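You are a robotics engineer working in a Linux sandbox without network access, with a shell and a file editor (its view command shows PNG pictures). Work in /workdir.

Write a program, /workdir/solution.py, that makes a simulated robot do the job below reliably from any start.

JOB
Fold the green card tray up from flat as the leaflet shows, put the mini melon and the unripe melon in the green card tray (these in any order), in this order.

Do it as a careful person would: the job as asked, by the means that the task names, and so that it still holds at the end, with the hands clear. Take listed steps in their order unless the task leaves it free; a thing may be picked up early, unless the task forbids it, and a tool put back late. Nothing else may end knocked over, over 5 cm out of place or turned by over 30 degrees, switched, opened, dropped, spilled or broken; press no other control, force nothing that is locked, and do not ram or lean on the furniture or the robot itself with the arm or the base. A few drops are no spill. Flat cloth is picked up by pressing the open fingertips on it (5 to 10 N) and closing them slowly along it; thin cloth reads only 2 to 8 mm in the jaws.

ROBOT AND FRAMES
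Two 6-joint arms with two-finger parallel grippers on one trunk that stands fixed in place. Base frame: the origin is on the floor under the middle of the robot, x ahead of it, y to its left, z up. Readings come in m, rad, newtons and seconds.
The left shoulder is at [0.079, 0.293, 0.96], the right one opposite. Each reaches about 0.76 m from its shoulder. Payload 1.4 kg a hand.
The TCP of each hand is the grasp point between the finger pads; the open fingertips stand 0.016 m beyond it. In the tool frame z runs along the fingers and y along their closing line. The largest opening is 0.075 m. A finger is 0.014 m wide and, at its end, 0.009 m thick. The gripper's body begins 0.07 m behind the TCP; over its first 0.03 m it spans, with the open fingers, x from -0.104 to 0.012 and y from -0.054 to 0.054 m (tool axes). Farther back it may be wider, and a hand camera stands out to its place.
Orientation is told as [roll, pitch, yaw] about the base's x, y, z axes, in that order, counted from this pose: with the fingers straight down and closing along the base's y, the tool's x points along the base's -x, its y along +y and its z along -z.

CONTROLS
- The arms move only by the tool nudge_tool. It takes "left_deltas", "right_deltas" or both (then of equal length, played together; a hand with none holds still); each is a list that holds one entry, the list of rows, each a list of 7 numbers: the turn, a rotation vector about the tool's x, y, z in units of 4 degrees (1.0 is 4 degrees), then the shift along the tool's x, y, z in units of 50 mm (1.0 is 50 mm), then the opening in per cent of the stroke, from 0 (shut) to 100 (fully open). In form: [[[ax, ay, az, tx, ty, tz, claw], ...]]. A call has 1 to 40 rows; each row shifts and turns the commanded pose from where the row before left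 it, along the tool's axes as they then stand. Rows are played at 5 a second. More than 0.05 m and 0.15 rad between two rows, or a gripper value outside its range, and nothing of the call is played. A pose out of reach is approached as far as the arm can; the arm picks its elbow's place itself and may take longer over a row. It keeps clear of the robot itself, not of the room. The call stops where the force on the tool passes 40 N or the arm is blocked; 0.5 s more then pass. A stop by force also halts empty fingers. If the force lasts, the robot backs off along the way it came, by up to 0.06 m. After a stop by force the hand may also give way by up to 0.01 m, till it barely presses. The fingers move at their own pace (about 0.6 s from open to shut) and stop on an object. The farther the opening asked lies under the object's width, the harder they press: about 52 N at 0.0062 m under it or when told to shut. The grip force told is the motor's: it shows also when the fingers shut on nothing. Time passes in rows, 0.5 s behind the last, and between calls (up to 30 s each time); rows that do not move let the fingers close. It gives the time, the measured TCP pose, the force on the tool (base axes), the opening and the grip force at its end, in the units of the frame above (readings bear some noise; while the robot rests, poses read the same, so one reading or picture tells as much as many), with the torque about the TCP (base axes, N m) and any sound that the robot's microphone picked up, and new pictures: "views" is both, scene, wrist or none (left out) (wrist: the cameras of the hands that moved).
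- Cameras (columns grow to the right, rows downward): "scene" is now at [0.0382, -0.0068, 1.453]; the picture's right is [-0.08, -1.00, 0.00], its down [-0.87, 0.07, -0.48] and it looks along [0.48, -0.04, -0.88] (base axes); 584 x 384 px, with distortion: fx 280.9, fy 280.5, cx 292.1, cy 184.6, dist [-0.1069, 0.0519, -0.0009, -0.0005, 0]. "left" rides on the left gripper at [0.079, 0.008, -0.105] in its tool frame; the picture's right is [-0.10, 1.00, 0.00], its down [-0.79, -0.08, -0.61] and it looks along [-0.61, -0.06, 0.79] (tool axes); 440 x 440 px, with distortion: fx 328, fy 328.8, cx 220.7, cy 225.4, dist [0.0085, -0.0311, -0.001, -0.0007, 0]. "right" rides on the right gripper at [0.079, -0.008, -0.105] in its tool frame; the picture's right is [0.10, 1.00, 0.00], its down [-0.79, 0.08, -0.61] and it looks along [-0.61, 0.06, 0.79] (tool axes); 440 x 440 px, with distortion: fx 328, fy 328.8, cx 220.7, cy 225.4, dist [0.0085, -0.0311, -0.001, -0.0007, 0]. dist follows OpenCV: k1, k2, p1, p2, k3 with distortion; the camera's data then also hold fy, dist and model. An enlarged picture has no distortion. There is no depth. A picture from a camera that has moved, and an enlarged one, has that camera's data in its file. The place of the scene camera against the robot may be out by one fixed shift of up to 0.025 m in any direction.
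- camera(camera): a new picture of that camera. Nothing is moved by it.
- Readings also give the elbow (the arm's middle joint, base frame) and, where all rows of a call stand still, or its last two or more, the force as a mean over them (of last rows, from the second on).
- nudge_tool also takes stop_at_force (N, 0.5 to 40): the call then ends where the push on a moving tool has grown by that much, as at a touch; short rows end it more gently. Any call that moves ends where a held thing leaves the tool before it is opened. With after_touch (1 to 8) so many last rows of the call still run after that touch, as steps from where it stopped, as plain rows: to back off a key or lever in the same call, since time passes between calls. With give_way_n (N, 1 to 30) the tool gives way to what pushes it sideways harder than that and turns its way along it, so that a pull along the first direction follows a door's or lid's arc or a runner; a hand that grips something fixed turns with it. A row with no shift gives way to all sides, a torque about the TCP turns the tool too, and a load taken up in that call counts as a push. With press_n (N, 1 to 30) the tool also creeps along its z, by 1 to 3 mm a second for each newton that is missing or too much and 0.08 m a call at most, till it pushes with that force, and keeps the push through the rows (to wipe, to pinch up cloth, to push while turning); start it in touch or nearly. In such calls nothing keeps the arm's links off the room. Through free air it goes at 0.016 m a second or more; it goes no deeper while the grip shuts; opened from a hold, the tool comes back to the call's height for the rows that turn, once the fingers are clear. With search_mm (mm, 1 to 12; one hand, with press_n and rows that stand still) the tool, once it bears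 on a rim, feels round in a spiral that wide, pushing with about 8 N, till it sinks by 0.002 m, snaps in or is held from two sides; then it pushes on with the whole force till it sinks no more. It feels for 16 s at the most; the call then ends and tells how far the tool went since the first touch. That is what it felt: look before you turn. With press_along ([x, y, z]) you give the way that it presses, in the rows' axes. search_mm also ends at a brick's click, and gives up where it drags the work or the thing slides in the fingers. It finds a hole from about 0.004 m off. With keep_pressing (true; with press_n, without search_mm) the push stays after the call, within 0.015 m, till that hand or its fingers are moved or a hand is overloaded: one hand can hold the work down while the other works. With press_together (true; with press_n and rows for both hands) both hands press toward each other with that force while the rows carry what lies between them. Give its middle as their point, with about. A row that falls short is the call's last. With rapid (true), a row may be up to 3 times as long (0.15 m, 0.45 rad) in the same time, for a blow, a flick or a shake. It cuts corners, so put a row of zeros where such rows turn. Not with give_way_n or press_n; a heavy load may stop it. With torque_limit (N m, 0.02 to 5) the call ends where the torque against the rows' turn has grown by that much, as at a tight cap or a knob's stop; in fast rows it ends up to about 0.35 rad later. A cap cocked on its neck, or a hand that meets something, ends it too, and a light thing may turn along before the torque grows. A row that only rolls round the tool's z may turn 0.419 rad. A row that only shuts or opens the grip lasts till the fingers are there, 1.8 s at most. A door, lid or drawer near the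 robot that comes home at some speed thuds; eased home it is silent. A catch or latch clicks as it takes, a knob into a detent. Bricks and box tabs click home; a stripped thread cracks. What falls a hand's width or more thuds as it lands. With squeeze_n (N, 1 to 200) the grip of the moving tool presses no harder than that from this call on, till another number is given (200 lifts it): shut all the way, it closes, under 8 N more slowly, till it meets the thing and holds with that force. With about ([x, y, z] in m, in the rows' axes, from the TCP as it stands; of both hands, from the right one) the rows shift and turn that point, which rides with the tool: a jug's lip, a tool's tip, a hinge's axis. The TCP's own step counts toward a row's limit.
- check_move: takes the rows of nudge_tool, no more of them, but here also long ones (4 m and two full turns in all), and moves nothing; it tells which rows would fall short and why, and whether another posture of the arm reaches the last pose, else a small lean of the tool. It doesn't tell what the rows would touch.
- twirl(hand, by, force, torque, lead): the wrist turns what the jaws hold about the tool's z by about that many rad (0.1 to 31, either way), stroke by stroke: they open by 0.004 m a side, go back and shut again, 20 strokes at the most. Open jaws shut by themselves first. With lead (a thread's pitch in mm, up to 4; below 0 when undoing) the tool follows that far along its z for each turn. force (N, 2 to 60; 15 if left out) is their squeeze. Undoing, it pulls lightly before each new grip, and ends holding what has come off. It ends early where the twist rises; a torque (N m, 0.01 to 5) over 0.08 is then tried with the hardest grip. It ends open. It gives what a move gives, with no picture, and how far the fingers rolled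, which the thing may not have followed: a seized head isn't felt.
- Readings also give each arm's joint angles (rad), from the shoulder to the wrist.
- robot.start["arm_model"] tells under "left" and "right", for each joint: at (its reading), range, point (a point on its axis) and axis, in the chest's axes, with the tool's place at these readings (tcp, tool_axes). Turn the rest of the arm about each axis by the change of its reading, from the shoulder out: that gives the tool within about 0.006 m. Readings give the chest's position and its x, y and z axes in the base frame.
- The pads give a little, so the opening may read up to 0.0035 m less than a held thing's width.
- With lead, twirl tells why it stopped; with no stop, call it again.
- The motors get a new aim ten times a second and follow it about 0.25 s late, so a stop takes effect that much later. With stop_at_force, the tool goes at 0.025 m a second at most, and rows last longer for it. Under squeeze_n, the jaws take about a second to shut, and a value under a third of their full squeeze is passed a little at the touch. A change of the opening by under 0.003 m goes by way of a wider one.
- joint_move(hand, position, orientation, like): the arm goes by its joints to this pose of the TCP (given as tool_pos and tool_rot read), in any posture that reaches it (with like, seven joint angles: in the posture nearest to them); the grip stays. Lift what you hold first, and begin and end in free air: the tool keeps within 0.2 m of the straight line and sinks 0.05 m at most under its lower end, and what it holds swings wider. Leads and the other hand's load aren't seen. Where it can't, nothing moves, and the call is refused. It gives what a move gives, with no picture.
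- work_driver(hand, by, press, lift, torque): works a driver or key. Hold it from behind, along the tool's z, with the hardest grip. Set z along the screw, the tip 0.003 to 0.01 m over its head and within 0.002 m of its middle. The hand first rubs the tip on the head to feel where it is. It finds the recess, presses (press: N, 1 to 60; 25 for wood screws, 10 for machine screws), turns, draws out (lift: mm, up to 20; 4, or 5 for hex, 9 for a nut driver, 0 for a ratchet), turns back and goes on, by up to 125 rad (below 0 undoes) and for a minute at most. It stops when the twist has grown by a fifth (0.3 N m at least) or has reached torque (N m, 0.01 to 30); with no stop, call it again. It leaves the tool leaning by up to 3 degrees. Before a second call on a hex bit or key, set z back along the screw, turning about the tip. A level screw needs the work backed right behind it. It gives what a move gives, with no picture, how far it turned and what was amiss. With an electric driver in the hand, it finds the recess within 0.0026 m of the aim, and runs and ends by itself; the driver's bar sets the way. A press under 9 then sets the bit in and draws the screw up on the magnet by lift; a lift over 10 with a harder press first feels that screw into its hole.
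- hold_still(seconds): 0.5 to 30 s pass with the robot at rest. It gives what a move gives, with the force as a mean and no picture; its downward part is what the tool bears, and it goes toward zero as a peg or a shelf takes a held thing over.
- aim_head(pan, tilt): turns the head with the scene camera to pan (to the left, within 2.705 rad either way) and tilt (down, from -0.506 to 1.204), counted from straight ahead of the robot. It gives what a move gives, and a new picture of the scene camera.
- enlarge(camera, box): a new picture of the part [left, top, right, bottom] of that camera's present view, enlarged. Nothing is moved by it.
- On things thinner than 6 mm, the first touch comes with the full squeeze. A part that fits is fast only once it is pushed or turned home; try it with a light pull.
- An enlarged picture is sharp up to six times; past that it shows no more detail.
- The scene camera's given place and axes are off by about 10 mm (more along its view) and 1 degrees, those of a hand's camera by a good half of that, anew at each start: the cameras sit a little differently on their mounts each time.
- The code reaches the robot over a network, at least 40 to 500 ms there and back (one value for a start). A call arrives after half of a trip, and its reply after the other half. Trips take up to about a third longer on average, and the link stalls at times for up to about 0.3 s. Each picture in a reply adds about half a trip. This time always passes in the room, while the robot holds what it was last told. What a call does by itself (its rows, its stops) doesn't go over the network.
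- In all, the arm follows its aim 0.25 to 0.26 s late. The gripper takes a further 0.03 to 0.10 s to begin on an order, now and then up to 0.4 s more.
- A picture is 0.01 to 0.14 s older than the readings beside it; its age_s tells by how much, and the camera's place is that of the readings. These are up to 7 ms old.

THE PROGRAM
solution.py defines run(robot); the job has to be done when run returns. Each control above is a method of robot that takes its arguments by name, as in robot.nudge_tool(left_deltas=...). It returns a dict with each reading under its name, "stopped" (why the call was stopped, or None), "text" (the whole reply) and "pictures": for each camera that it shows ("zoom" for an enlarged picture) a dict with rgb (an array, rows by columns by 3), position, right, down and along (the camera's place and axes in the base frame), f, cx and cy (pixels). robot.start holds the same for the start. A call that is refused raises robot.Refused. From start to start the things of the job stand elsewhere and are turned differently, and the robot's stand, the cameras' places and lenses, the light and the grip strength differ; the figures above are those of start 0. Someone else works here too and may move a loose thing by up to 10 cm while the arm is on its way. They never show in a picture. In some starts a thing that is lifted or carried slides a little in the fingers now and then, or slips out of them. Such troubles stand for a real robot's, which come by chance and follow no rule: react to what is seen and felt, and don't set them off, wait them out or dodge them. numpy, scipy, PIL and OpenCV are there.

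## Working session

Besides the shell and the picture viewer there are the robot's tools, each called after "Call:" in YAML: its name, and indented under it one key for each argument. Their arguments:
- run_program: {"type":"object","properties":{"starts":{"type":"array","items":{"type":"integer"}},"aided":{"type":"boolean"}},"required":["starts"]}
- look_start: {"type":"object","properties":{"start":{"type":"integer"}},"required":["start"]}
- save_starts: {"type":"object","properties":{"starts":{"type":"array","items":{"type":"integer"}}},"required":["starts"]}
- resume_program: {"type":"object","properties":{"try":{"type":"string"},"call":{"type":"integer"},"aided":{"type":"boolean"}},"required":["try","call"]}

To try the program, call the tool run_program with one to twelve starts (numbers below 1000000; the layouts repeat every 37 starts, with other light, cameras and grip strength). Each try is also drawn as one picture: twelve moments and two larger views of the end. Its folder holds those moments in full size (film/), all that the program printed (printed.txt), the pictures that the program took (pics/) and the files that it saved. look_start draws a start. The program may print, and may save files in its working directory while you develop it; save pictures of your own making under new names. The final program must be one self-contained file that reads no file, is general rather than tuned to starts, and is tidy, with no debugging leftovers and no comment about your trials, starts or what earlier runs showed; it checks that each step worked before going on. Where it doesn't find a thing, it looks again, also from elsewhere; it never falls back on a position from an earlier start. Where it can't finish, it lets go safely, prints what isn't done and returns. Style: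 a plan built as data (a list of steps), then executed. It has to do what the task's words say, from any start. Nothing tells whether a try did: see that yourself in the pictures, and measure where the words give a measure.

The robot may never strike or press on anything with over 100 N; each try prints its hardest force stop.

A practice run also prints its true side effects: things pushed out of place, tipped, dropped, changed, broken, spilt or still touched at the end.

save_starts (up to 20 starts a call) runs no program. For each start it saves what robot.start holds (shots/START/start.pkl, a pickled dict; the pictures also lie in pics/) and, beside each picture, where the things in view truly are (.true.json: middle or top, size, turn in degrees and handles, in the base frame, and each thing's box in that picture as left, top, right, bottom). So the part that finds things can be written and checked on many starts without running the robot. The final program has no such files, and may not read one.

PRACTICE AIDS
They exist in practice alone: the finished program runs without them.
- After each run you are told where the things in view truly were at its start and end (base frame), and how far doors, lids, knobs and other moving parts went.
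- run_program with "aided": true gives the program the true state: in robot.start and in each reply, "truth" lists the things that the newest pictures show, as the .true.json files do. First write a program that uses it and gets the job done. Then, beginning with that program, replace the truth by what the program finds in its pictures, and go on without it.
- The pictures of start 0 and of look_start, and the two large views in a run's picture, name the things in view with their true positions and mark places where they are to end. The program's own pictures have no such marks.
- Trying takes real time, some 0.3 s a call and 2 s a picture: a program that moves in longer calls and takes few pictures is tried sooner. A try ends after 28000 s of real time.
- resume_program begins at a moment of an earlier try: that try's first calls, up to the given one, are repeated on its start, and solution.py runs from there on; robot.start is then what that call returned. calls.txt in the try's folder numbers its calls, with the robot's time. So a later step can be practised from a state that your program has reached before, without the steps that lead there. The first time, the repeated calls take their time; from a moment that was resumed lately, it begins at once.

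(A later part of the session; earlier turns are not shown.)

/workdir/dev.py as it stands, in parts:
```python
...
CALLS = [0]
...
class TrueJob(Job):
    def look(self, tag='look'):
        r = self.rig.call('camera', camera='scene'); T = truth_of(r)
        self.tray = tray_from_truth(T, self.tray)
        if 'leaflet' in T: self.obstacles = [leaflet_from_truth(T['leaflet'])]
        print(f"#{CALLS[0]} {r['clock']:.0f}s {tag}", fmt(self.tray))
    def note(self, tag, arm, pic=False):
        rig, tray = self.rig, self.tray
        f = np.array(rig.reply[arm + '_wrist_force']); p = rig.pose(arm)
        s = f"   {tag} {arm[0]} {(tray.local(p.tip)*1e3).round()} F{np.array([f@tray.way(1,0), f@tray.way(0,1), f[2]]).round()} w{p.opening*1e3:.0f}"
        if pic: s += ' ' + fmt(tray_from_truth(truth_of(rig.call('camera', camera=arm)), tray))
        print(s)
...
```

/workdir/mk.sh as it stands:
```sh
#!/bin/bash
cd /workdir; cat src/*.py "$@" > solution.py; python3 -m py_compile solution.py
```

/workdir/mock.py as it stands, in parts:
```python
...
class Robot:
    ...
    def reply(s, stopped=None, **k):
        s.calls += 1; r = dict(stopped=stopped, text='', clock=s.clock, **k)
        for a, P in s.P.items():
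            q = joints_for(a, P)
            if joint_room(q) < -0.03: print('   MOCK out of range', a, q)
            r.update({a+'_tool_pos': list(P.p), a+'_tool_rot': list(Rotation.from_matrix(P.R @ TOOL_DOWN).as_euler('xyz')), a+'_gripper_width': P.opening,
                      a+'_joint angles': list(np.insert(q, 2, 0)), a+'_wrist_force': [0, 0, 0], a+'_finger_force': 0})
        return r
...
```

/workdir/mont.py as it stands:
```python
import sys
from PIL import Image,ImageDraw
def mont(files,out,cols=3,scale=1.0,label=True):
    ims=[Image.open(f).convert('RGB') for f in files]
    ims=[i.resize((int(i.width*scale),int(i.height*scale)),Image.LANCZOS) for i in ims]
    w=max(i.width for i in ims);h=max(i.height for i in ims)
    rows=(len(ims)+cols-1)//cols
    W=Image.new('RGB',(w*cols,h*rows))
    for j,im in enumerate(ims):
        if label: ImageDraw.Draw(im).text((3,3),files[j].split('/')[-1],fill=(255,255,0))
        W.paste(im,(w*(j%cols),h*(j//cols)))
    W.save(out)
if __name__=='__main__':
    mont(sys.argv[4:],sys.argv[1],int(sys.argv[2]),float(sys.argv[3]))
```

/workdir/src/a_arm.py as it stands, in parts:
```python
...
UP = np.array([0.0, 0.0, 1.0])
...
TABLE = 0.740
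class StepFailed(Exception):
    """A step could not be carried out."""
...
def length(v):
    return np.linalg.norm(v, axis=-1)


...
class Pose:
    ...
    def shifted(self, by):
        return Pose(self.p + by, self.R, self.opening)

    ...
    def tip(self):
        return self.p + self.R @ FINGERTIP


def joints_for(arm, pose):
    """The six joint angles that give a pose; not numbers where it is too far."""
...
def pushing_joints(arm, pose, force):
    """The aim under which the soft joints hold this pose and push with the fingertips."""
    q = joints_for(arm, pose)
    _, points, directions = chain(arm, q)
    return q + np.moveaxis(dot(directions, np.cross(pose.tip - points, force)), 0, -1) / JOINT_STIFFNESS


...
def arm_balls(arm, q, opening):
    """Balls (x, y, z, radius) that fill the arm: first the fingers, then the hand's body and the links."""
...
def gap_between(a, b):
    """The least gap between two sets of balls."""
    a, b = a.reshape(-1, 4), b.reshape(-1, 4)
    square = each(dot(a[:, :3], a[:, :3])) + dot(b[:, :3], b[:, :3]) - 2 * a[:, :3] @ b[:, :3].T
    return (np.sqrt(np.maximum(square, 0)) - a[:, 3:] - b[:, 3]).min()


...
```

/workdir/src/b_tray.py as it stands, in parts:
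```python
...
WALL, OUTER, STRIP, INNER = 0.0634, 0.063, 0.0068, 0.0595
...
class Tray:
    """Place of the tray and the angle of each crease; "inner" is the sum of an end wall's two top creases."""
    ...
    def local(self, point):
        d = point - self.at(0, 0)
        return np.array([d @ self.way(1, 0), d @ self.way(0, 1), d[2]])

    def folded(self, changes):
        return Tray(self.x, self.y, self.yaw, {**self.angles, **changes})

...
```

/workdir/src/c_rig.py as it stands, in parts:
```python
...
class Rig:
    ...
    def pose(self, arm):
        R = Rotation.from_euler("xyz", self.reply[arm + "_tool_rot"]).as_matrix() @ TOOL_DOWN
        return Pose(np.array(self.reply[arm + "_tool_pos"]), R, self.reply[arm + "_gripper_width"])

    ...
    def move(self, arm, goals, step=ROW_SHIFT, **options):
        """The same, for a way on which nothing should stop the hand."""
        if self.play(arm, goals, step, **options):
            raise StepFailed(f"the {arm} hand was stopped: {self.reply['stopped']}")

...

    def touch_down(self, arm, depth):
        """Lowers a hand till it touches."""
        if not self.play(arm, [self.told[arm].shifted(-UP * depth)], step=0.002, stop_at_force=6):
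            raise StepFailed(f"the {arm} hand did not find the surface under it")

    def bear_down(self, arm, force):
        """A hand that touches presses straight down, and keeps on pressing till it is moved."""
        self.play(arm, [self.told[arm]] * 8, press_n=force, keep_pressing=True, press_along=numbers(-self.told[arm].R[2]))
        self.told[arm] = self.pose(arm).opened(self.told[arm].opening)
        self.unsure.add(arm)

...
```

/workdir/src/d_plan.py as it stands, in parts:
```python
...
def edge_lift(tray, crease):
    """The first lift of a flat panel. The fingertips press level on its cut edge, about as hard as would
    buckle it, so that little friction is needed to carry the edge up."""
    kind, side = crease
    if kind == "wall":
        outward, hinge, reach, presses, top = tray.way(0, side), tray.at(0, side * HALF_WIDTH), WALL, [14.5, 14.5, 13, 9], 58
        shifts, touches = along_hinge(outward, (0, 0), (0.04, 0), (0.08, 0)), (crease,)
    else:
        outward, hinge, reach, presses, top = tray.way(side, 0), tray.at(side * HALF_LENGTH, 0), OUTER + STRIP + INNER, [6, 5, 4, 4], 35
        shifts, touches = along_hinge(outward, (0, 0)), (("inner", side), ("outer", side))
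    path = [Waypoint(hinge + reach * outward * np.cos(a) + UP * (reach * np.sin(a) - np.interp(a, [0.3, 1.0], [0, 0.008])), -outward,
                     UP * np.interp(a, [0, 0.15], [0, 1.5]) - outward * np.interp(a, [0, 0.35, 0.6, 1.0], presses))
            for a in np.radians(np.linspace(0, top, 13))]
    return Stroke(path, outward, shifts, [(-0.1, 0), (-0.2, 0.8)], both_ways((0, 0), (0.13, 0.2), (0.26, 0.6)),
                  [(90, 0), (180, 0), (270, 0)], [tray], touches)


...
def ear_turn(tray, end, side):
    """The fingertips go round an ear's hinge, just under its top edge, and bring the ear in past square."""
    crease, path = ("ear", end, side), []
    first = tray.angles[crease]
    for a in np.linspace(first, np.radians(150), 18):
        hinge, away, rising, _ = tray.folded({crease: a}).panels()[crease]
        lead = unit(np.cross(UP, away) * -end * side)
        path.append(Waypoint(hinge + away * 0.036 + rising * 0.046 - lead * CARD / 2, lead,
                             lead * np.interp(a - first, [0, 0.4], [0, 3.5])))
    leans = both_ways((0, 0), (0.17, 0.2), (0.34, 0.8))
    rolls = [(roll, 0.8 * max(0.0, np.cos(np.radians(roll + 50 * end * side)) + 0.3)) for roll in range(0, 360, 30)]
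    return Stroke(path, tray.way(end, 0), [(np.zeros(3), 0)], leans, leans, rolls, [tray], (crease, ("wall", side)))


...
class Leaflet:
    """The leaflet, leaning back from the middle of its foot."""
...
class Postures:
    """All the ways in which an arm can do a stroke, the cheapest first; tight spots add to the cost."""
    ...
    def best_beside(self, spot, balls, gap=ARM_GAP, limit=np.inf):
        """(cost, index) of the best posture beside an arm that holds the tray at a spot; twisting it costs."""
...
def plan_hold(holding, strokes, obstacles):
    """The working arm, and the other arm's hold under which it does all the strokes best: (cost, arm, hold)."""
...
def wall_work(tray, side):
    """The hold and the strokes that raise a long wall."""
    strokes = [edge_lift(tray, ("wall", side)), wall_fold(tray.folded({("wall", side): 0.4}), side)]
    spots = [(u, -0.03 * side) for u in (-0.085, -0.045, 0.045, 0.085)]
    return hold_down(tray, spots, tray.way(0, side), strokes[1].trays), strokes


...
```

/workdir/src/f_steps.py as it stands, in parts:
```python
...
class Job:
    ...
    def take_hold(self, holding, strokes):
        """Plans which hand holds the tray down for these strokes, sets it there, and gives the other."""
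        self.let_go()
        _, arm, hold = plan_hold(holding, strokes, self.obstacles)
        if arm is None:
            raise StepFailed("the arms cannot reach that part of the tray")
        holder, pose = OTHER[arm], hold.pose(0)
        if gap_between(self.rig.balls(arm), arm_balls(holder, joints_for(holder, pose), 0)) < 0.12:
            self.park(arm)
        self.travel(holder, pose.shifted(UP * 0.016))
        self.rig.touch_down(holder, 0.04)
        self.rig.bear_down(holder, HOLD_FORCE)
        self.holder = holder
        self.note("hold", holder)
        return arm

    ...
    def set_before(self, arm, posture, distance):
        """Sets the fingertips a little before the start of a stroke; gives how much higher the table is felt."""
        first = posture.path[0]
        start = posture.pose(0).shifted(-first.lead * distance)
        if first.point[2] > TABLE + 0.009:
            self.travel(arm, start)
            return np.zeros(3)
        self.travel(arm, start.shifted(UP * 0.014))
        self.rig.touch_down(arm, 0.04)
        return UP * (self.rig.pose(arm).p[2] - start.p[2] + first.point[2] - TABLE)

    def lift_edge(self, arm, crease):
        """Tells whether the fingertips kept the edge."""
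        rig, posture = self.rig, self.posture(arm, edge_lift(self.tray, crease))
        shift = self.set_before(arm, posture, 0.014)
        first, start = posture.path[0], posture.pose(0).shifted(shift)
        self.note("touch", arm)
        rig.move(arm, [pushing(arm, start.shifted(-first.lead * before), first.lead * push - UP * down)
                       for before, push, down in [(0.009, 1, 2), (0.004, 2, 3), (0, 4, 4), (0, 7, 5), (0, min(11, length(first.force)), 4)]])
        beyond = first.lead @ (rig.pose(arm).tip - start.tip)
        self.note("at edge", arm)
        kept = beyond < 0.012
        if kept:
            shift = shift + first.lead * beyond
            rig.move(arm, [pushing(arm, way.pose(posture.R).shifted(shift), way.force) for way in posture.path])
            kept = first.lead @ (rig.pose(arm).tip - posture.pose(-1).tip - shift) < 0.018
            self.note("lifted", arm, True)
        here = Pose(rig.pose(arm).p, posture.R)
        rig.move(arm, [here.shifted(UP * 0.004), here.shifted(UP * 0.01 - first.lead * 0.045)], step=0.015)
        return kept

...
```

```bash
cd /workdir
python3 - <<'EOF'
p='/workdir/src/c_rig.py'; s=open(p).read()
a=s.index("    def touch_down"); b=s.index("    def bear_down")
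s=s[:a]+'''    def touch_down(self, arm, pose):
        """Lowers a hand toward a pose and on, till it no longer follows; gives the height at which it touched.

        The force reading is too rough for a light touch, the position reading is not.
        """
        self.move(arm, [pose.shifted(UP * 0.004)], step=0.01)
        for depth in (0.004, 0.009, 0.014, 0.019):
            told, height = self.told[arm].p[2], self.pose(arm).p[2]
            self.move(arm, [pose.shifted(-UP * depth)], step=0.005)
            if height - self.pose(arm).p[2] < 0.6 * (told - self.told[arm].p[2]):
                return self.pose(arm).p[2] + 0.25 * (self.pose(arm).p[2] - self.told[arm].p[2] - 0.0015)
        raise StepFailed(f"the {arm} hand did not find the surface under it")

'''+s[b:]
open(p,'w').write(s)
p='/workdir/src/f_steps.py'; s=open(p).read()
s=s.replace("self.rig.touch_down(holder, 0.04)","self.rig.move(holder, [pose.shifted(-UP * 0.002)], step=0.009)")
s=s.replace('''        self.rig.touch_down(arm, 0.04)
        return UP * (self.rig.pose(arm).p[2] - start.p[2] + first.point[2] - TABLE)''','''        start = start.shifted(UP * (TABLE - first.point[2]))
        return UP * (self.rig.touch_down(arm, start) - start.p[2])''')
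s=s.replace('''        self.note("touch", arm)''','''        self.note(f"touch {shift[2] * 1e3:.1f}", arm)''')
open(p,'w').write(s)
p='/workdir/mock.py'; s=open(p).read()
s=s.replace("        for a, P in s.P.items():\n","        for a, P in s.P.items():\n            P = P.shifted(UP * max(0, TABLE - P.tip[2]))\n")
open(p,'w').write(s)
EOF
cat > e5.py <<'EOF'
STEPS = [("raise_wall", -1), ("raise_wall", 1), ("turn_ears", 1), ("turn_ears", -1), ("close_end", 1), ("close_end", -1)]
def run(robot):
    job = TrueJob(robot); job.look()
    for name, side in STEPS[FIRST:LAST]:
        print('==', name, side, 'call', CALLS[0])
        try: getattr(job, name)(side)
        except StepFailed as e:
            print('FAILED', e); break
    print('end call', CALLS[0])
EOF
echo "FIRST,LAST=0,6" > e6.py; ./mk.sh dev.py e5.py e6.py; python3 mock.py 21 | cut -c1-110 | tail -22;  echo "FIRST,LAST=4,5" > e6.py; ./mk.sh dev.py e5.py e6.py
```

```text
   posture r at [248.   0.  22.] z(-0.08,0.20) x-91
   pushed r [ 99.  -0. 104.] F[0. 0. 0.] w0 (0.410,0.066,-60) W85,85 [-1 E78,78 O0 I0] [+1 E78,78 O12 I10]
#89 191s look (0.410,0.066,-60) W85,85 [-1 E78,78 O0 I0] [+1 E78,78 O50 I20]
   posture r at [189.   0.  95.] z(0.00,0.32) x-90
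   pushed r [120.  -0.  32.] F[0. 0. 0.] w10 (0.410,0.066,-60) W85,85 [-1 E78,78 O0 I0] [+1 E78,78 O50 I20]
   pinched r [120.   0.  32.] F[0. 0. 0.] w0 (0.410,0.066,-60) W85,85 [-1 E78,78 O0 I0] [+1 E78,78 O50 I20]
#96 204s look (0.410,0.066,-60) W85,85 [-1 E78,78 O0 I0] [+1 E78,78 O90 I180]
== close_end -1 call 97
   hold r [80. -0.  3.] F[0. 0. 0.] w0
   posture l at [-253.   -0.    0.] z(-0.10,-0.00) x-90
   touch 0.8 l [-276.   -0.    0.] F[0. 0. 0.] w0
   at edge l [-245.    8.    0.] F[0. 0. 0.] w0
#109 227s look (0.410,0.066,-60) W85,85 [-1 E78,78 O12 I10] [+1 E78,78 O90 I180]
   posture l at [-248.   -0.   22.] z(0.08,-0.00) x-60
   pushed l [-101.    2.  104.] F[0. 0. 0.] w0 (0.410,0.066,-60) W85,85 [-1 E78,78 O12 I10] [+1 E78,78 O90 I18
#115 244s look (0.410,0.066,-60) W85,85 [-1 E78,78 O50 I20] [+1 E78,78 O90 I180]
   posture l at [-189.   -0.   95.] z(0.00,0.00) x-90
   pushed l [-120.   -0.   30.] F[0. 0. 0.] w10 (0.410,0.066,-60) W85,85 [-1 E78,78 O50 I20] [+1 E78,78 O90 I1
   pinched l [-120.   -0.   30.] F[0. 0. 0.] w0 (0.410,0.066,-60) W85,85 [-1 E78,78 O50 I20] [+1 E78,78 O90 I1
#122 259s look (0.410,0.066,-60) W85,85 [-1 E78,78 O90 I180] [+1 E78,78 O90 I180]
end call 123
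mock clock 260 calls 123
```

Call:
resume_program:
  try: "034_start58"
  call: 86
  aided: true

```text
start 58: the program ran to its end; ended at 238 s after 43 calls; force stops 0; side effects: melon tray is still touched; picture: runs/035_start58/film.png
truly, at the start (base frame, m): green card tray middle [0.41, 0.066, 0.741], turned -60.0 degrees; mini melon middle [0.679, -0.071, 0.772], turned -18.0 degrees; green card tray inside top [0.413, 0.068, 0.743], turned -60.0 degrees; unripe melon middle [0.712, 0.023, 0.772], turned 162.0 degrees; green card tray left front ear middle [0.248, 0.146, 0.741], turned to 0.0 degrees (shut 90.0, open 0.0); green card tray left outer wall middle [0.331, 0.2, 0.741], turned to 0.0 degrees (shut 90.0, open 0.0); green card tray left wall top middle [0.314, 0.23, 0.741], turned to 0.0 degrees (shut 90.0, open 0.0); green card tray left inner wall middle [0.297, 0.259, 0.741], turned to 0.0 degrees (shut 90.0, open 0.0); green card tray front wall middle [0.323, 0.015, 0.741], turned to 0.0 degrees (shut 90.0, open 0.0); green card tray left back ear middle [0.419, 0.246, 0.741], turned to 0.0 degrees (shut 90.0, open 0.0); green card tray back wall middle [0.497, 0.116, 0.741], turned to 0.0 degrees (shut 90.0, open 0.0); leaflet middle [0.526, 0.331, 0.873], turned -36.0 degrees; green card tray right front ear middle [0.4, -0.115, 0.741], turned to 0.0 degrees (shut 90.0, open 0.0); green card tray right outer wall middle [0.488, -0.068, 0.741], turned to 0.0 degrees (shut 90.0, open 0.0); green card tray right back ear middle [0.571, -0.015, 0.741], turned to 0.0 degrees (shut 90.0, open 0.0); green card tray right wall top middle [0.505, -0.098, 0.741], turned to 0.0 degrees (shut 90.0, open 0.0)
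truly, at the end (base frame, m): green card tray middle [0.411, 0.066, 0.741], turned -60.0 degrees; mini melon middle [0.679, -0.071, 0.772], turned -18.0 degrees; green card tray inside top [0.414, 0.068, 0.743], turned -60.0 degrees; unripe melon middle [0.712, 0.023, 0.772], turned 162.0 degrees; green card tray front wall middle [0.342, 0.025, 0.771], turned to 70.2 degrees (shut 90.0, open 0.0); green card tray left front ear middle [0.302, 0.15, 0.78], turned to 75.5 degrees (shut 90.0, open 0.0); green card tray back wall middle [0.497, 0.117, 0.741], turned to 0.0 degrees (shut 90.0, open 0.0); green card tray left outer wall middle [0.332, 0.199, 0.742], turned to 0.0 degrees (shut 90.0, open 0.0); green card tray right inner wall middle [0.524, -0.128, 0.743], turned to 0.9 degrees (shut 90.0, open 0.0); green card tray right wall top middle [0.507, -0.098, 0.742], turned to 0.7 degrees (shut 90.0, open 0.0); green card tray left back ear middle [0.42, 0.246, 0.742], turned to 0.0 degrees (shut 90.0, open 0.0); green card tray left wall top middle [0.315, 0.229, 0.742], turned to -0.0 degrees (shut 90.0, open 0.0); green card tray right outer wall middle [0.489, -0.068, 0.742], turned to 0.2 degrees (shut 90.0, open 0.0); green card tray right front ear middle [0.432, -0.071, 0.78], turned to 73.9 degrees (shut 90.0, open 0.0); green card tray left inner wall middle [0.297, 0.259, 0.742], turned to -0.0 degrees (shut 90.0, open 0.0); green card tray right back ear middle [0.573, -0.014, 0.742], turned to 0.0 degrees (shut 90.0, open 0.0)
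truly, parts that move: green card tray left front ear turns from 90 (shut) to 0 (open) degrees: 0 at the start, -16.2 to 146.6 on the way, 75.5 at the end; green card tray left outer wall turns from 90 (shut) to 0 (open) degrees: 0 at the start, 0 to 0 on the way, 0 at the end; green card tray left wall top turns from 90 (shut) to 0 (open) degrees: 0 at the start, 0 to 0 on the way, -0 at the end; green card tray left inner wall turns from 90 (shut) to 0 (open) degrees: 0 at the start, 0 to 0 on the way, -0 at the end; green card tray front wall turns from 90 (shut) to 0 (open) degrees: 0 at the start, 0 to 142.3 on the way, 70.2 at the end; green card tray left back ear turns from 90 (shut) to 0 (open) degrees: 0 at the start, 0 to 0 on the way, 0 at the end; green card tray back wall turns from 90 (shut) to 0 (open) degrees: 0 at the start, 0 to 0 on the way, 0 at the end; green card tray right front ear turns from 90 (shut) to 0 (open) degrees: 0 at the start, -16.2 to 145.7 on the way, 73.9 at the end
#1 180s look (0.410,0.067,-60) W70,0 [-1 E76,0 O0 I0] [+1 E74,0 O0 I0]
== close_end 1 call 1
   hold l [-43.  -2.   2.] F[-8.  3. 31.] w0
   posture r at [253.  -0.   0.] z(0.10,0.13) x179
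   touch -1.4 r [272.  -1.  -1.] F[-0. -3.  8.] w0
   at edge r [265.  -0.  -0.] F[10.  2. 11.] w0
   lifted r [228.  -0.  71.] F[ 1.  2. -2.] w0 (0.410,0.067,-60) W70,0 [-1 E76,0 O0 I0] [+1 E74,0 O1 I0]
#16 206s look (0.410,0.067,-60) W70,0 [-1 E76,0 O0 I0] [+1 E74,0 O1 I0]
   posture r at [253.  -0.   0.] z(0.10,0.13) x179
   touch -1.8 r [273.  -1.  -1.] F[ 1. -2. 11.] w0
   at edge r [267.  -1.   0.] F[9. 1. 9.] w0
   lifted r [230.   1.  71.] F[ 3.  6. -0.] w0 (0.410,0.067,-60) W70,0 [-1 E76,0 O0 I0] [+1 E74,0 O1 I1]
#25 216s look (0.410,0.066,-60) W70,0 [-1 E76,0 O0 I0] [+1 E74,0 O1 I1]
   posture r at [253.  -0.   0.] z(0.10,0.13) x179
   touch -1.4 r [272.  -1.  -1.] F[-0. -1.  7.] w0
   at edge r [266.  -0.  -0.] F[ 8. -2. 11.] w0
   lifted r [229.  -0.  72.] F[-1. -2. -2.] w0 (0.411,0.066,-60) W70,0 [-1 E76,0 O0 I0] [+1 E74,0 O0 I2]
#34 227s look (0.411,0.066,-60) W70,0 [-1 E76,0 O0 I0] [+1 E74,0 O0 I2]
   posture r at [253.  -0.   0.] z(0.10,0.13) x179
   touch -1.3 r [273.  -0.  -1.] F[-0. -4.  8.] w0
   at edge r [267.  -0.  -0.] F[ 8. -4.  8.] w0
   lifted r [231.   0.  72.] F[ 1.  3. -2.] w0 (0.411,0.066,-60) W70,0 [-1 E76,0 O0 I0] [+1 E74,0 O0 I2]
#43 238s look (0.411,0.066,-60) W70,0 [-1 E76,0 O0 I0] [+1 E74,0 O0 I2]
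FAILED the end wall does not lock
end call 43
```

```bash
cd /workdir; python3 - <<'EOF'
p='/workdir/src/f_steps.py'; s=open(p).read()
s=s.replace("[(0.009, 1, 2), (0.004, 2, 3), (0, 4, 4), (0, 7, 5), (0, min(11, length(first.force)), 4)]","[(0.009, 1, 2), (0.004, 3, 2), (0, 5, 3), (0, 8, 3), (0, 11, 3), (0, 11, 1)]")
s=s.replace("shift = shift + first.lead * beyond\n","shift = shift + first.lead * max(beyond - 0.002, 0)\n")
open(p,'w').write(s)
p='/workdir/src/d_plan.py'; s=open(p).read()
s=s.replace("OUTER + STRIP + INNER, [6, 5, 4, 4], 35","OUTER + STRIP + INNER, [9, 5, 4, 4], 40")
s=s.replace("np.linspace(first, np.radians(150), 18)","np.linspace(first, np.radians(142), 16)").replace("away * 0.036","away * 0.040")
open(p,'w').write(s)
p='/workdir/e5.py'; s=open(p).read()
s=s.replace('("turn_ears", -1), ("close_end", 1),','("close_end", 1), ("turn_ears", -1),')
open(p,'w').write(s)
EOF
echo "FIRST,LAST=0,4" > e6.py; ./mk.sh dev.py e5.py e6.py; python3 mock.py 21 | tail -1
```

```text
mock clock 168 calls 81
```

Call:
run_program:
  starts: [21,58]
  aided: true

```text
start 21: the program ran to its end; ended at 66 s after 37 calls; force stops 0; side effects: melon tray is still touched; melon tray back is still touched; picture: runs/036_start21/film.png
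truly, at the start (base frame, m): green card tray middle [0.41, 0.066, 0.741], turned -60.0 degrees; mini melon middle [0.679, -0.071, 0.772], turned -18.0 degrees; green card tray inside top [0.413, 0.068, 0.743], turned -60.0 degrees; unripe melon middle [0.712, 0.023, 0.772], turned 162.0 degrees; green card tray left outer wall middle [0.331, 0.2, 0.741], turned to 0.0 degrees (shut 90.0, open 0.0); green card tray left wall top middle [0.314, 0.23, 0.741], turned to 0.0 degrees (shut 90.0, open 0.0); green card tray left back ear middle [0.419, 0.246, 0.741], turned to 0.0 degrees (shut 90.0, open 0.0); green card tray left inner wall middle [0.297, 0.259, 0.741], turned to 0.0 degrees (shut 90.0, open 0.0); leaflet middle [0.526, 0.331, 0.873], turned -36.0 degrees; green card tray left front ear middle [0.248, 0.146, 0.741], turned to 0.0 degrees (shut 90.0, open 0.0); green card tray right front ear middle [0.4, -0.115, 0.741], turned to 0.0 degrees (shut 90.0, open 0.0); green card tray back wall middle [0.497, 0.116, 0.741], turned to 0.0 degrees (shut 90.0, open 0.0); green card tray front wall middle [0.323, 0.015, 0.741], turned to 0.0 degrees (shut 90.0, open 0.0); green card tray right outer wall middle [0.488, -0.068, 0.741], turned to 0.0 degrees (shut 90.0, open 0.0); green card tray right wall top middle [0.505, -0.098, 0.741], turned to 0.0 degrees (shut 90.0, open 0.0); green card tray right inner wall middle [0.523, -0.128, 0.741], turned to 0.0 degrees (shut 90.0, open 0.0)
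truly, at the end (base frame, m): green card tray middle [0.409, 0.066, 0.741], turned -60.0 degrees; mini melon middle [0.679, -0.071, 0.772], turned -18.0 degrees; green card tray inside top [0.413, 0.068, 0.743], turned -60.0 degrees; unripe melon middle [0.712, 0.023, 0.772], turned 162.0 degrees; green card tray back wall middle [0.496, 0.117, 0.745], turned to 6.7 degrees (shut 90.0, open 0.0); green card tray front wall middle [0.347, 0.029, 0.773], turned to 83.5 degrees (shut 90.0, open 0.0); green card tray right front ear middle [0.423, -0.101, 0.772], turned to 0.9 degrees (shut 90.0, open 0.0); green card tray right outer wall middle [0.487, -0.068, 0.742], turned to 0.0 degrees (shut 90.0, open 0.0); green card tray right back ear middle [0.571, -0.015, 0.745], turned to 0.0 degrees (shut 90.0, open 0.0); green card tray right wall top middle [0.505, -0.098, 0.742], turned to -0.0 degrees (shut 90.0, open 0.0); green card tray right inner wall middle [0.522, -0.128, 0.742], turned to -0.0 degrees (shut 90.0, open 0.0); melon rest middle [0.695, -0.024, 0.744], turned -18.0 degrees; green card tray left front ear middle [0.27, 0.16, 0.772], turned to -0.6 degrees (shut 90.0, open 0.0); green card tray left outer wall middle [0.331, 0.2, 0.742], turned to 0.0 degrees (shut 90.0, open 0.0); leaflet middle [0.526, 0.331, 0.873], turned -36.0 degrees; green card tray left wall top middle [0.314, 0.23, 0.742], turned to -0.0 degrees (shut 90.0, open 0.0)
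truly, parts that move: green card tray left outer wall turns from 90 (shut) to 0 (open) degrees: 0 at the start, 0 to 0 on the way, 0 at the end; green card tray left wall top turns from 90 (shut) to 0 (open) degrees: 0 at the start, 0 to 0 on the way, -0 at the end; green card tray left back ear turns from 90 (shut) to 0 (open) degrees: 0 at the start, 0 to 0 on the way, 0 at the end; green card tray left inner wall turns from 90 (shut) to 0 (open) degrees: 0 at the start, 0 to 0 on the way, -0 at the end; green card tray left front ear turns from 90 (shut) to 0 (open) degrees: 0 at the start, -13.7 to 0 on the way, -0.6 at the end; green card tray right front ear turns from 90 (shut) to 0 (open) degrees: 0 at the start, -13.7 to 0.9 on the way, 0.9 at the end; green card tray back wall turns from 90 (shut) to 0 (open) degrees: 0 at the start, 0 to 27.7 on the way, 6.7 at the end; green card tray front wall turns from 90 (shut) to 0 (open) degrees: 0 at the start, 0 to 141.5 on the way, 83.5 at the end
#1 0s look (0.410,0.066,-60) W0,0 [-1 E0,0 O0 I0] [+1 E0,0 O0 I0]
== raise_wall -1 call 1
   hold l [43. 28.  2.] F[-1.  6. 29.] w0
   posture r at [  40. -132.    0.] z(-0.13,-0.10) x179
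   touch -2.1 r [  40. -156.   -1.] F[ 3. -1. 13.] w0
   at edge r [  43. -134.    3.] F[ -0. -11.  -1.] w0
   lifted r [  42. -107.   52.] F[  2. -11.   2.] w0 (0.410,0.066,-60) W55,0 [-1 E0,0 O0 I0] [+1 E0,0 O0 I0]
#15 21s look (0.409,0.066,-60) W24,0 [-1 E0,0 O0 I0] [+1 E0,0 O0 I0]
   posture r at [  70. -128.   12.] z(-0.37,0.07) x-178
   pushed r [ 70. -31.  35.] F[ 2. -5. 12.] w0 (0.409,0.065,-60) W140,0 [-1 E-11,0 O0 I0] [+1 E-11,0 O0 I0]
#21 40s look (0.409,0.065,-60) W84,0 [-1 E-1,0 O0 I0] [+1 E1,0 O0 I0]
== raise_wall 1 call 22
   hold r [ 43. -32.  -2.] F[ 6. -9. 30.] w0
   posture l at [ 40. 132.   0.] z(0.13,0.10) x179
   touch -2.5 l [ 40. 153.  -2.] F[-1. -1.  6.] w0
   at edge l [ 40. 133.  -2.] F[-5.  2.  4.] w0
   lifted l [ 42. 123.  29.] F[ 4. 15. -1.] w0 (0.409,0.066,-60) W84,28 [-1 E-1,0 O0 I0] [+1 E1,0 O0 I0]
#36 65s look (0.409,0.066,-60) W84,9 [-1 E-1,0 O0 I0] [+1 E1,0 O0 I0]
   posture l at [ 40. 132.   0.] z(0.13,0.10) x179
FAILED the left hand did not get where it was sent
end call 37

start 58: the program ran to its end; ended at 82 s after 50 calls; force stops 0; side effects: melon tray is still touched; melon tray back is still touched; picture: runs/036_start58/film.png
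truly, at the start (base frame, m): green card tray middle [0.41, 0.066, 0.741], turned -60.0 degrees; mini melon middle [0.679, -0.071, 0.772], turned -18.0 degrees; green card tray inside top [0.413, 0.068, 0.743], turned -60.0 degrees; unripe melon middle [0.712, 0.023, 0.772], turned 162.0 degrees; green card tray left front ear middle [0.248, 0.146, 0.741], turned to 0.0 degrees (shut 90.0, open 0.0); green card tray left outer wall middle [0.331, 0.2, 0.741], turned to 0.0 degrees (shut 90.0, open 0.0); green card tray left wall top middle [0.314, 0.23, 0.741], turned to 0.0 degrees (shut 90.0, open 0.0); green card tray left inner wall middle [0.297, 0.259, 0.741], turned to 0.0 degrees (shut 90.0, open 0.0); green card tray front wall middle [0.323, 0.015, 0.741], turned to 0.0 degrees (shut 90.0, open 0.0); green card tray left back ear middle [0.419, 0.246, 0.741], turned to 0.0 degrees (shut 90.0, open 0.0); green card tray back wall middle [0.497, 0.116, 0.741], turned to 0.0 degrees (shut 90.0, open 0.0); leaflet middle [0.526, 0.331, 0.873], turned -36.0 degrees; green card tray right front ear middle [0.4, -0.115, 0.741], turned to 0.0 degrees (shut 90.0, open 0.0); green card tray right outer wall middle [0.488, -0.068, 0.741], turned to 0.0 degrees (shut 90.0, open 0.0); green card tray right back ear middle [0.571, -0.015, 0.741], turned to 0.0 degrees (shut 90.0, open 0.0); green card tray right wall top middle [0.505, -0.098, 0.741], turned to 0.0 degrees (shut 90.0, open 0.0)
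truly, at the end (base frame, m): green card tray middle [0.407, 0.066, 0.741], turned -59.0 degrees; mini melon middle [0.679, -0.071, 0.772], turned -18.0 degrees; green card tray inside top [0.411, 0.068, 0.743], turned -59.0 degrees; unripe melon middle [0.712, 0.023, 0.772], turned 162.0 degrees; green card tray back wall middle [0.493, 0.119, 0.742], turned to 0.2 degrees (shut 90.0, open 0.0); green card tray front wall middle [0.345, 0.029, 0.773], turned to 83.5 degrees (shut 90.0, open 0.0); green card tray right front ear middle [0.423, -0.101, 0.771], turned to -0.6 degrees (shut 90.0, open 0.0); green card tray right outer wall middle [0.488, -0.066, 0.742], turned to 0.0 degrees (shut 90.0, open 0.0); green card tray right wall top middle [0.506, -0.096, 0.742], turned to -0.0 degrees (shut 90.0, open 0.0); green card tray right back ear middle [0.57, -0.011, 0.742], turned to 0.1 degrees (shut 90.0, open 0.0); green card tray right inner wall middle [0.523, -0.125, 0.742], turned to -0.0 degrees (shut 90.0, open 0.0); leaflet middle [0.526, 0.331, 0.873], turned -36.0 degrees; green card tray left front ear middle [0.267, 0.158, 0.772], turned to -0.6 degrees (shut 90.0, open 0.0); green card tray left outer wall middle [0.327, 0.199, 0.742], turned to 0.5 degrees (shut 90.0, open 0.0); melon rest middle [0.695, -0.024, 0.744], turned -18.0 degrees; green card tray left wall top middle [0.309, 0.229, 0.742], turned to -0.1 degrees (shut 90.0, open 0.0)
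truly, parts that move: green card tray left front ear turns from 90 (shut) to 0 (open) degrees: 0 at the start, -14.4 to 0 on the way, -0.6 at the end; green card tray left outer wall turns from 90 (shut) to 0 (open) degrees: 0 at the start, 0 to 0.5 on the way, 0.5 at the end; green card tray left wall top turns from 90 (shut) to 0 (open) degrees: 0 at the start, -0.1 to 0 on the way, -0.1 at the end; green card tray left inner wall turns from 90 (shut) to 0 (open) degrees: 0 at the start, 0 to 0 on the way, -0 at the end; green card tray front wall turns from 90 (shut) to 0 (open) degrees: 0 at the start, 0 to 141.8 on the way, 83.5 at the end; green card tray left back ear turns from 90 (shut) to 0 (open) degrees: 0 at the start, 0 to 0.1 on the way, 0.1 at the end; green card tray back wall turns from 90 (shut) to 0 (open) degrees: 0 at the start, -0.1 to 10.3 on the way, 0.2 at the end; green card tray right front ear turns from 90 (shut) to 0 (open) degrees: 0 at the start, -14.4 to 0 on the way, -0.6 at the end
#1 0s look (0.410,0.066,-60) W0,0 [-1 E0,0 O0 I0] [+1 E0,0 O0 I0]
== raise_wall -1 call 1
   hold l [43. 26.  2.] F[-0.  6. 29.] w0
   posture r at [  40. -132.    0.] z(-0.13,-0.10) x179
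   touch -2.5 r [  40. -157.   -2.] F[ 5. -2. 16.] w0
   at edge r [  43. -133.    1.] F[  1. -11.  -1.] w0
   lifted r [  43. -107.   52.] F[  1. -12.   3.] w0 (0.410,0.066,-60) W55,0 [-1 E0,0 O0 I0] [+1 E0,0 O0 I0]
#15 23s look (0.410,0.066,-60) W24,0 [-1 E0,0 O0 I0] [+1 E0,0 O0 I0]
   posture r at [  70. -128.   12.] z(-0.37,0.07) x-178
   pushed r [ 70. -31.  35.] F[ 2. -6. 12.] w0 (0.409,0.065,-60) W141,0 [-1 E-11,0 O0 I0] [+1 E-11,0 O0 I0]
#21 41s look (0.409,0.065,-60) W84,0 [-1 E-1,0 O0 I0] [+1 E-1,0 O0 I0]
== raise_wall 1 call 22
   hold r [ 42. -32.  -1.] F[ 7. -6. 29.] w0
   posture l at [ 40. 132.   0.] z(0.13,0.10) x179
   touch -2.1 l [ 39. 152.  -1.] F[-4. -4.  6.] w0
   at edge l [ 41. 129.  -1.] F[-5.  2.  7.] w0
#34 64s look (0.410,0.066,-60) W84,0 [-1 E-1,0 O0 I0] [+1 E-1,0 O0 I0]
   posture l at [  0. 132.   0.] z(-0.00,0.10) x-180
   touch -1.9 l [  0. 136.  -1.] F[-5. -4.  7.] w0
   at edge l [  0. 123.  -1.] F[-3.  4.  7.] w0
#40 70s look (0.410,0.066,-60) W84,0 [-1 E-1,0 O0 I0] [+1 E-1,0 O0 I0]
   posture l at [  0. 132.   0.] z(-0.00,0.10) x-180
   touch -3.5 l [ -1. 138.  -3.] F[-5. -4.  6.] w0
   at edge l [ -0. 130.  -4.] F[ 3. 13.  6.] w0
   lifted l [ -1. 124.   9.] F[-1. 17. -3.] w0 (0.407,0.066,-59) W84,10 [-1 E-1,0 O0 I0] [+1 E-1,0 O0 I0]
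#49 80s look (0.407,0.066,-59) W84,0 [-1 E-1,0 O0 I0] [+1 E-1,0 O0 I0]
   posture l at [ 40. 132.   0.] z(0.13,0.10) x179
FAILED the left hand did not get where it was sent
end call 50
```

```bash
cd /workdir; cat > t.py <<'EOF'
for f in 'a_arm b_tray d_plan'.split(): exec(open(f'src/{f}.py').read())
np.set_printoptions(precision=3,suppress=True)
T=Tray(.409,.065,np.radians(-60)).folded({('wall',-1):np.radians(84)})
obs=[Leaflet(np.array([0.469, 0.253, 0.74 ]), np.array([0.588, 0.809, 0.   ]))]
work=wall_work(T,1); c,arm,h=plan_hold(*work,obs)
B=arm_balls('right',joints_for('right',h.pose(0)),0)
P=Postures(arm,work[1][0],obs); c,i=P.best_beside(h.path[0].point,B,.03); p=P[i]
print(T.local(h.path[0].point),T.local(p.path[0].point))
for k,w in enumerate(p.path):
    print(k,T.local(p.pose(k).tip),round(gap_between(B,arm_balls(arm,joints_for(arm,p.pose(k)),0)),4),round(gap_between(B,arm_balls(arm,pushing_joints(arm,p.pose(k),w.force),0)),4))
EOF
python3 t.py; python3 mont.py v/a.png 2 1 $(ls runs/036_start21/pics/*scene.png | tail -1) $(ls runs/036_start21/pics/*left.png | tail -1)
```

```text
[ 0.045 -0.03   0.003] [0.04  0.132 0.   ]
0 [0.04  0.141 0.002] 0.0712 0.0399
1 [0.04  0.141 0.007] 0.071 0.0397
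2 [0.04  0.141 0.012] 0.0706 0.0395
3 [0.04  0.139 0.018] 0.0699 0.0388
4 [0.04  0.138 0.022] 0.0689 0.0378
5 [0.04  0.136 0.026] 0.0673 0.0376
6 [0.04  0.133 0.03 ] 0.0656 0.0373
7 [0.04  0.131 0.034] 0.0635 0.0368
8 [0.04  0.128 0.037] 0.0612 0.0366
9 [0.04  0.124 0.04 ] 0.0583 0.0363
10 [0.04  0.12  0.043] 0.0537 0.0341
11 [0.04  0.116 0.045] 0.0489 0.0308
12 [0.04  0.112 0.048] 0.044 0.0272
```

View /workdir/v/a.png

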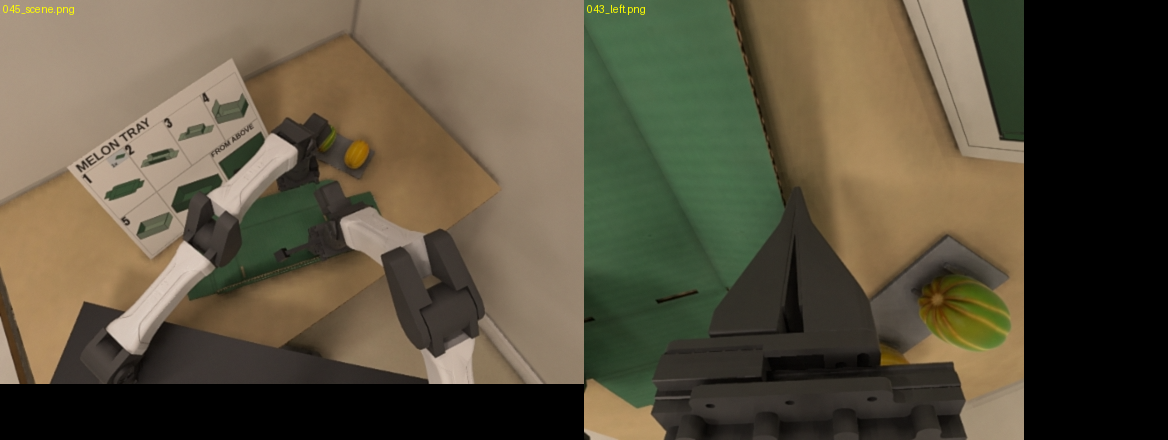

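```bash
cd /workdir; for r in 036_start21 036_start58; do awk 'NR>1{printf "%s:%.1f%s ", $1,$2-p,substr($4,1,1)} {p=$2} END{print ""}' runs/$r/calls.txt; done
python3 - <<'EOF'
import json,glob
for f in 'a_arm b_tray d_plan'.split(): exec(open(f'/workdir/src/{f}.py').read())
np.set_printoptions(precision=3,suppress=True)
T=Tray(.409,.065,np.radians(-60)).folded({('wall',-1):np.radians(84)})
obs=[Leaflet(np.array([0.469, 0.253, 0.74 ]), np.array([0.588, 0.809, 0.   ]))]
work=wall_work(T,1); c,arm,h=plan_hold(*work,obs)
qh=joints_for('right',h.pose(0)); B=arm_balls('right',qh,0); print('hold q',qh)
P=Postures(arm,work[1][0],obs); c,i=P.best_beside(h.path[0].point,B,.03); p=P[i]
for k in (0,3,6,9,12):
    w=p.path[k]; q=pushing_joints(arm,p.pose(k),w.force); A=arm_balls(arm,q,0)
    d=length(A[:,None,:3]-B[None,:,:3])-A[:,3:]-B[:,3]; a,b=np.unravel_index(d.argmin(),d.shape)
    print(k,joints_for(arm,p.pose(k)),q,a,b,round(d.min(),4))
EOF
```

```text
2:1.6j 3:2.8n 4:1.2n 5:2.2n 6:0.8j 7:2.5n 8:1.0n 9:1.0n 10:0.9n 11:1.8n 12:3.2n 13:0.1c 14:2.2n 15:0.1c 16:1.7n 17:5.4n 18:0.3c 19:8.6h 20:2.1n 21:0.0c 22:1.3n 23:1.4j 24:3.8n 25:2.0n 26:1.2n 27:2.2n 28:4.3n 29:0.9n 30:1.1n 31:1.0n 32:1.9n 33:2.4n 34:0.1c 35:1.8n 36:0.1c 37:1.0n 
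2:1.6j 3:3.2n 4:1.2n 5:2.2n 6:0.8j 7:4.1n 8:1.0n 9:1.0n 10:0.9n 11:1.8n 12:3.2n 13:0.1c 14:2.0n 15:0.1c 16:1.6n 17:5.4n 18:0.1c 19:8.6h 20:2.0n 21:0.1c 22:1.2n 23:1.5j 24:3.8n 25:2.0n 26:1.2n 27:2.2n 28:4.2n 29:1.0n 30:1.0n 31:1.0n 32:1.8n 33:1.6n 34:0.0c 35:1.3n 36:1.0n 37:1.0n 38:1.8n 39:1.8n 40:0.1c 41:1.0n 42:1.0n 43:1.0n 44:1.0n 45:1.8n 46:1.6n 47:0.0c 48:2.3n 49:0.1c 50:1.4n 
hold q [0.649 0.769 1.701 0.457 1.598 1.694]
0 [ 0.435  1.288  0.656  1.036  1.578 -0.619] [ 0.466  1.297  0.668  1.143  1.472 -0.587] 22 33 0.0399
3 [ 0.438  1.26   0.649  1.071  1.578 -0.616] [ 0.469  1.264  0.659  1.177  1.474 -0.584] 25 36 0.0388
6 [ 0.448  1.218  0.682  1.079  1.58  -0.607] [ 0.476  1.222  0.691  1.178  1.482 -0.577] 25 36 0.0373
9 [ 0.462  1.167  0.744  1.069  1.582 -0.592] [ 0.486  1.169  0.751  1.15   1.499 -0.567] 25 36 0.0363
12 [ 0.482  1.112  0.822  1.046  1.585 -0.573] [ 0.501  1.112  0.827  1.108  1.519 -0.553] 23 46 0.0272
```

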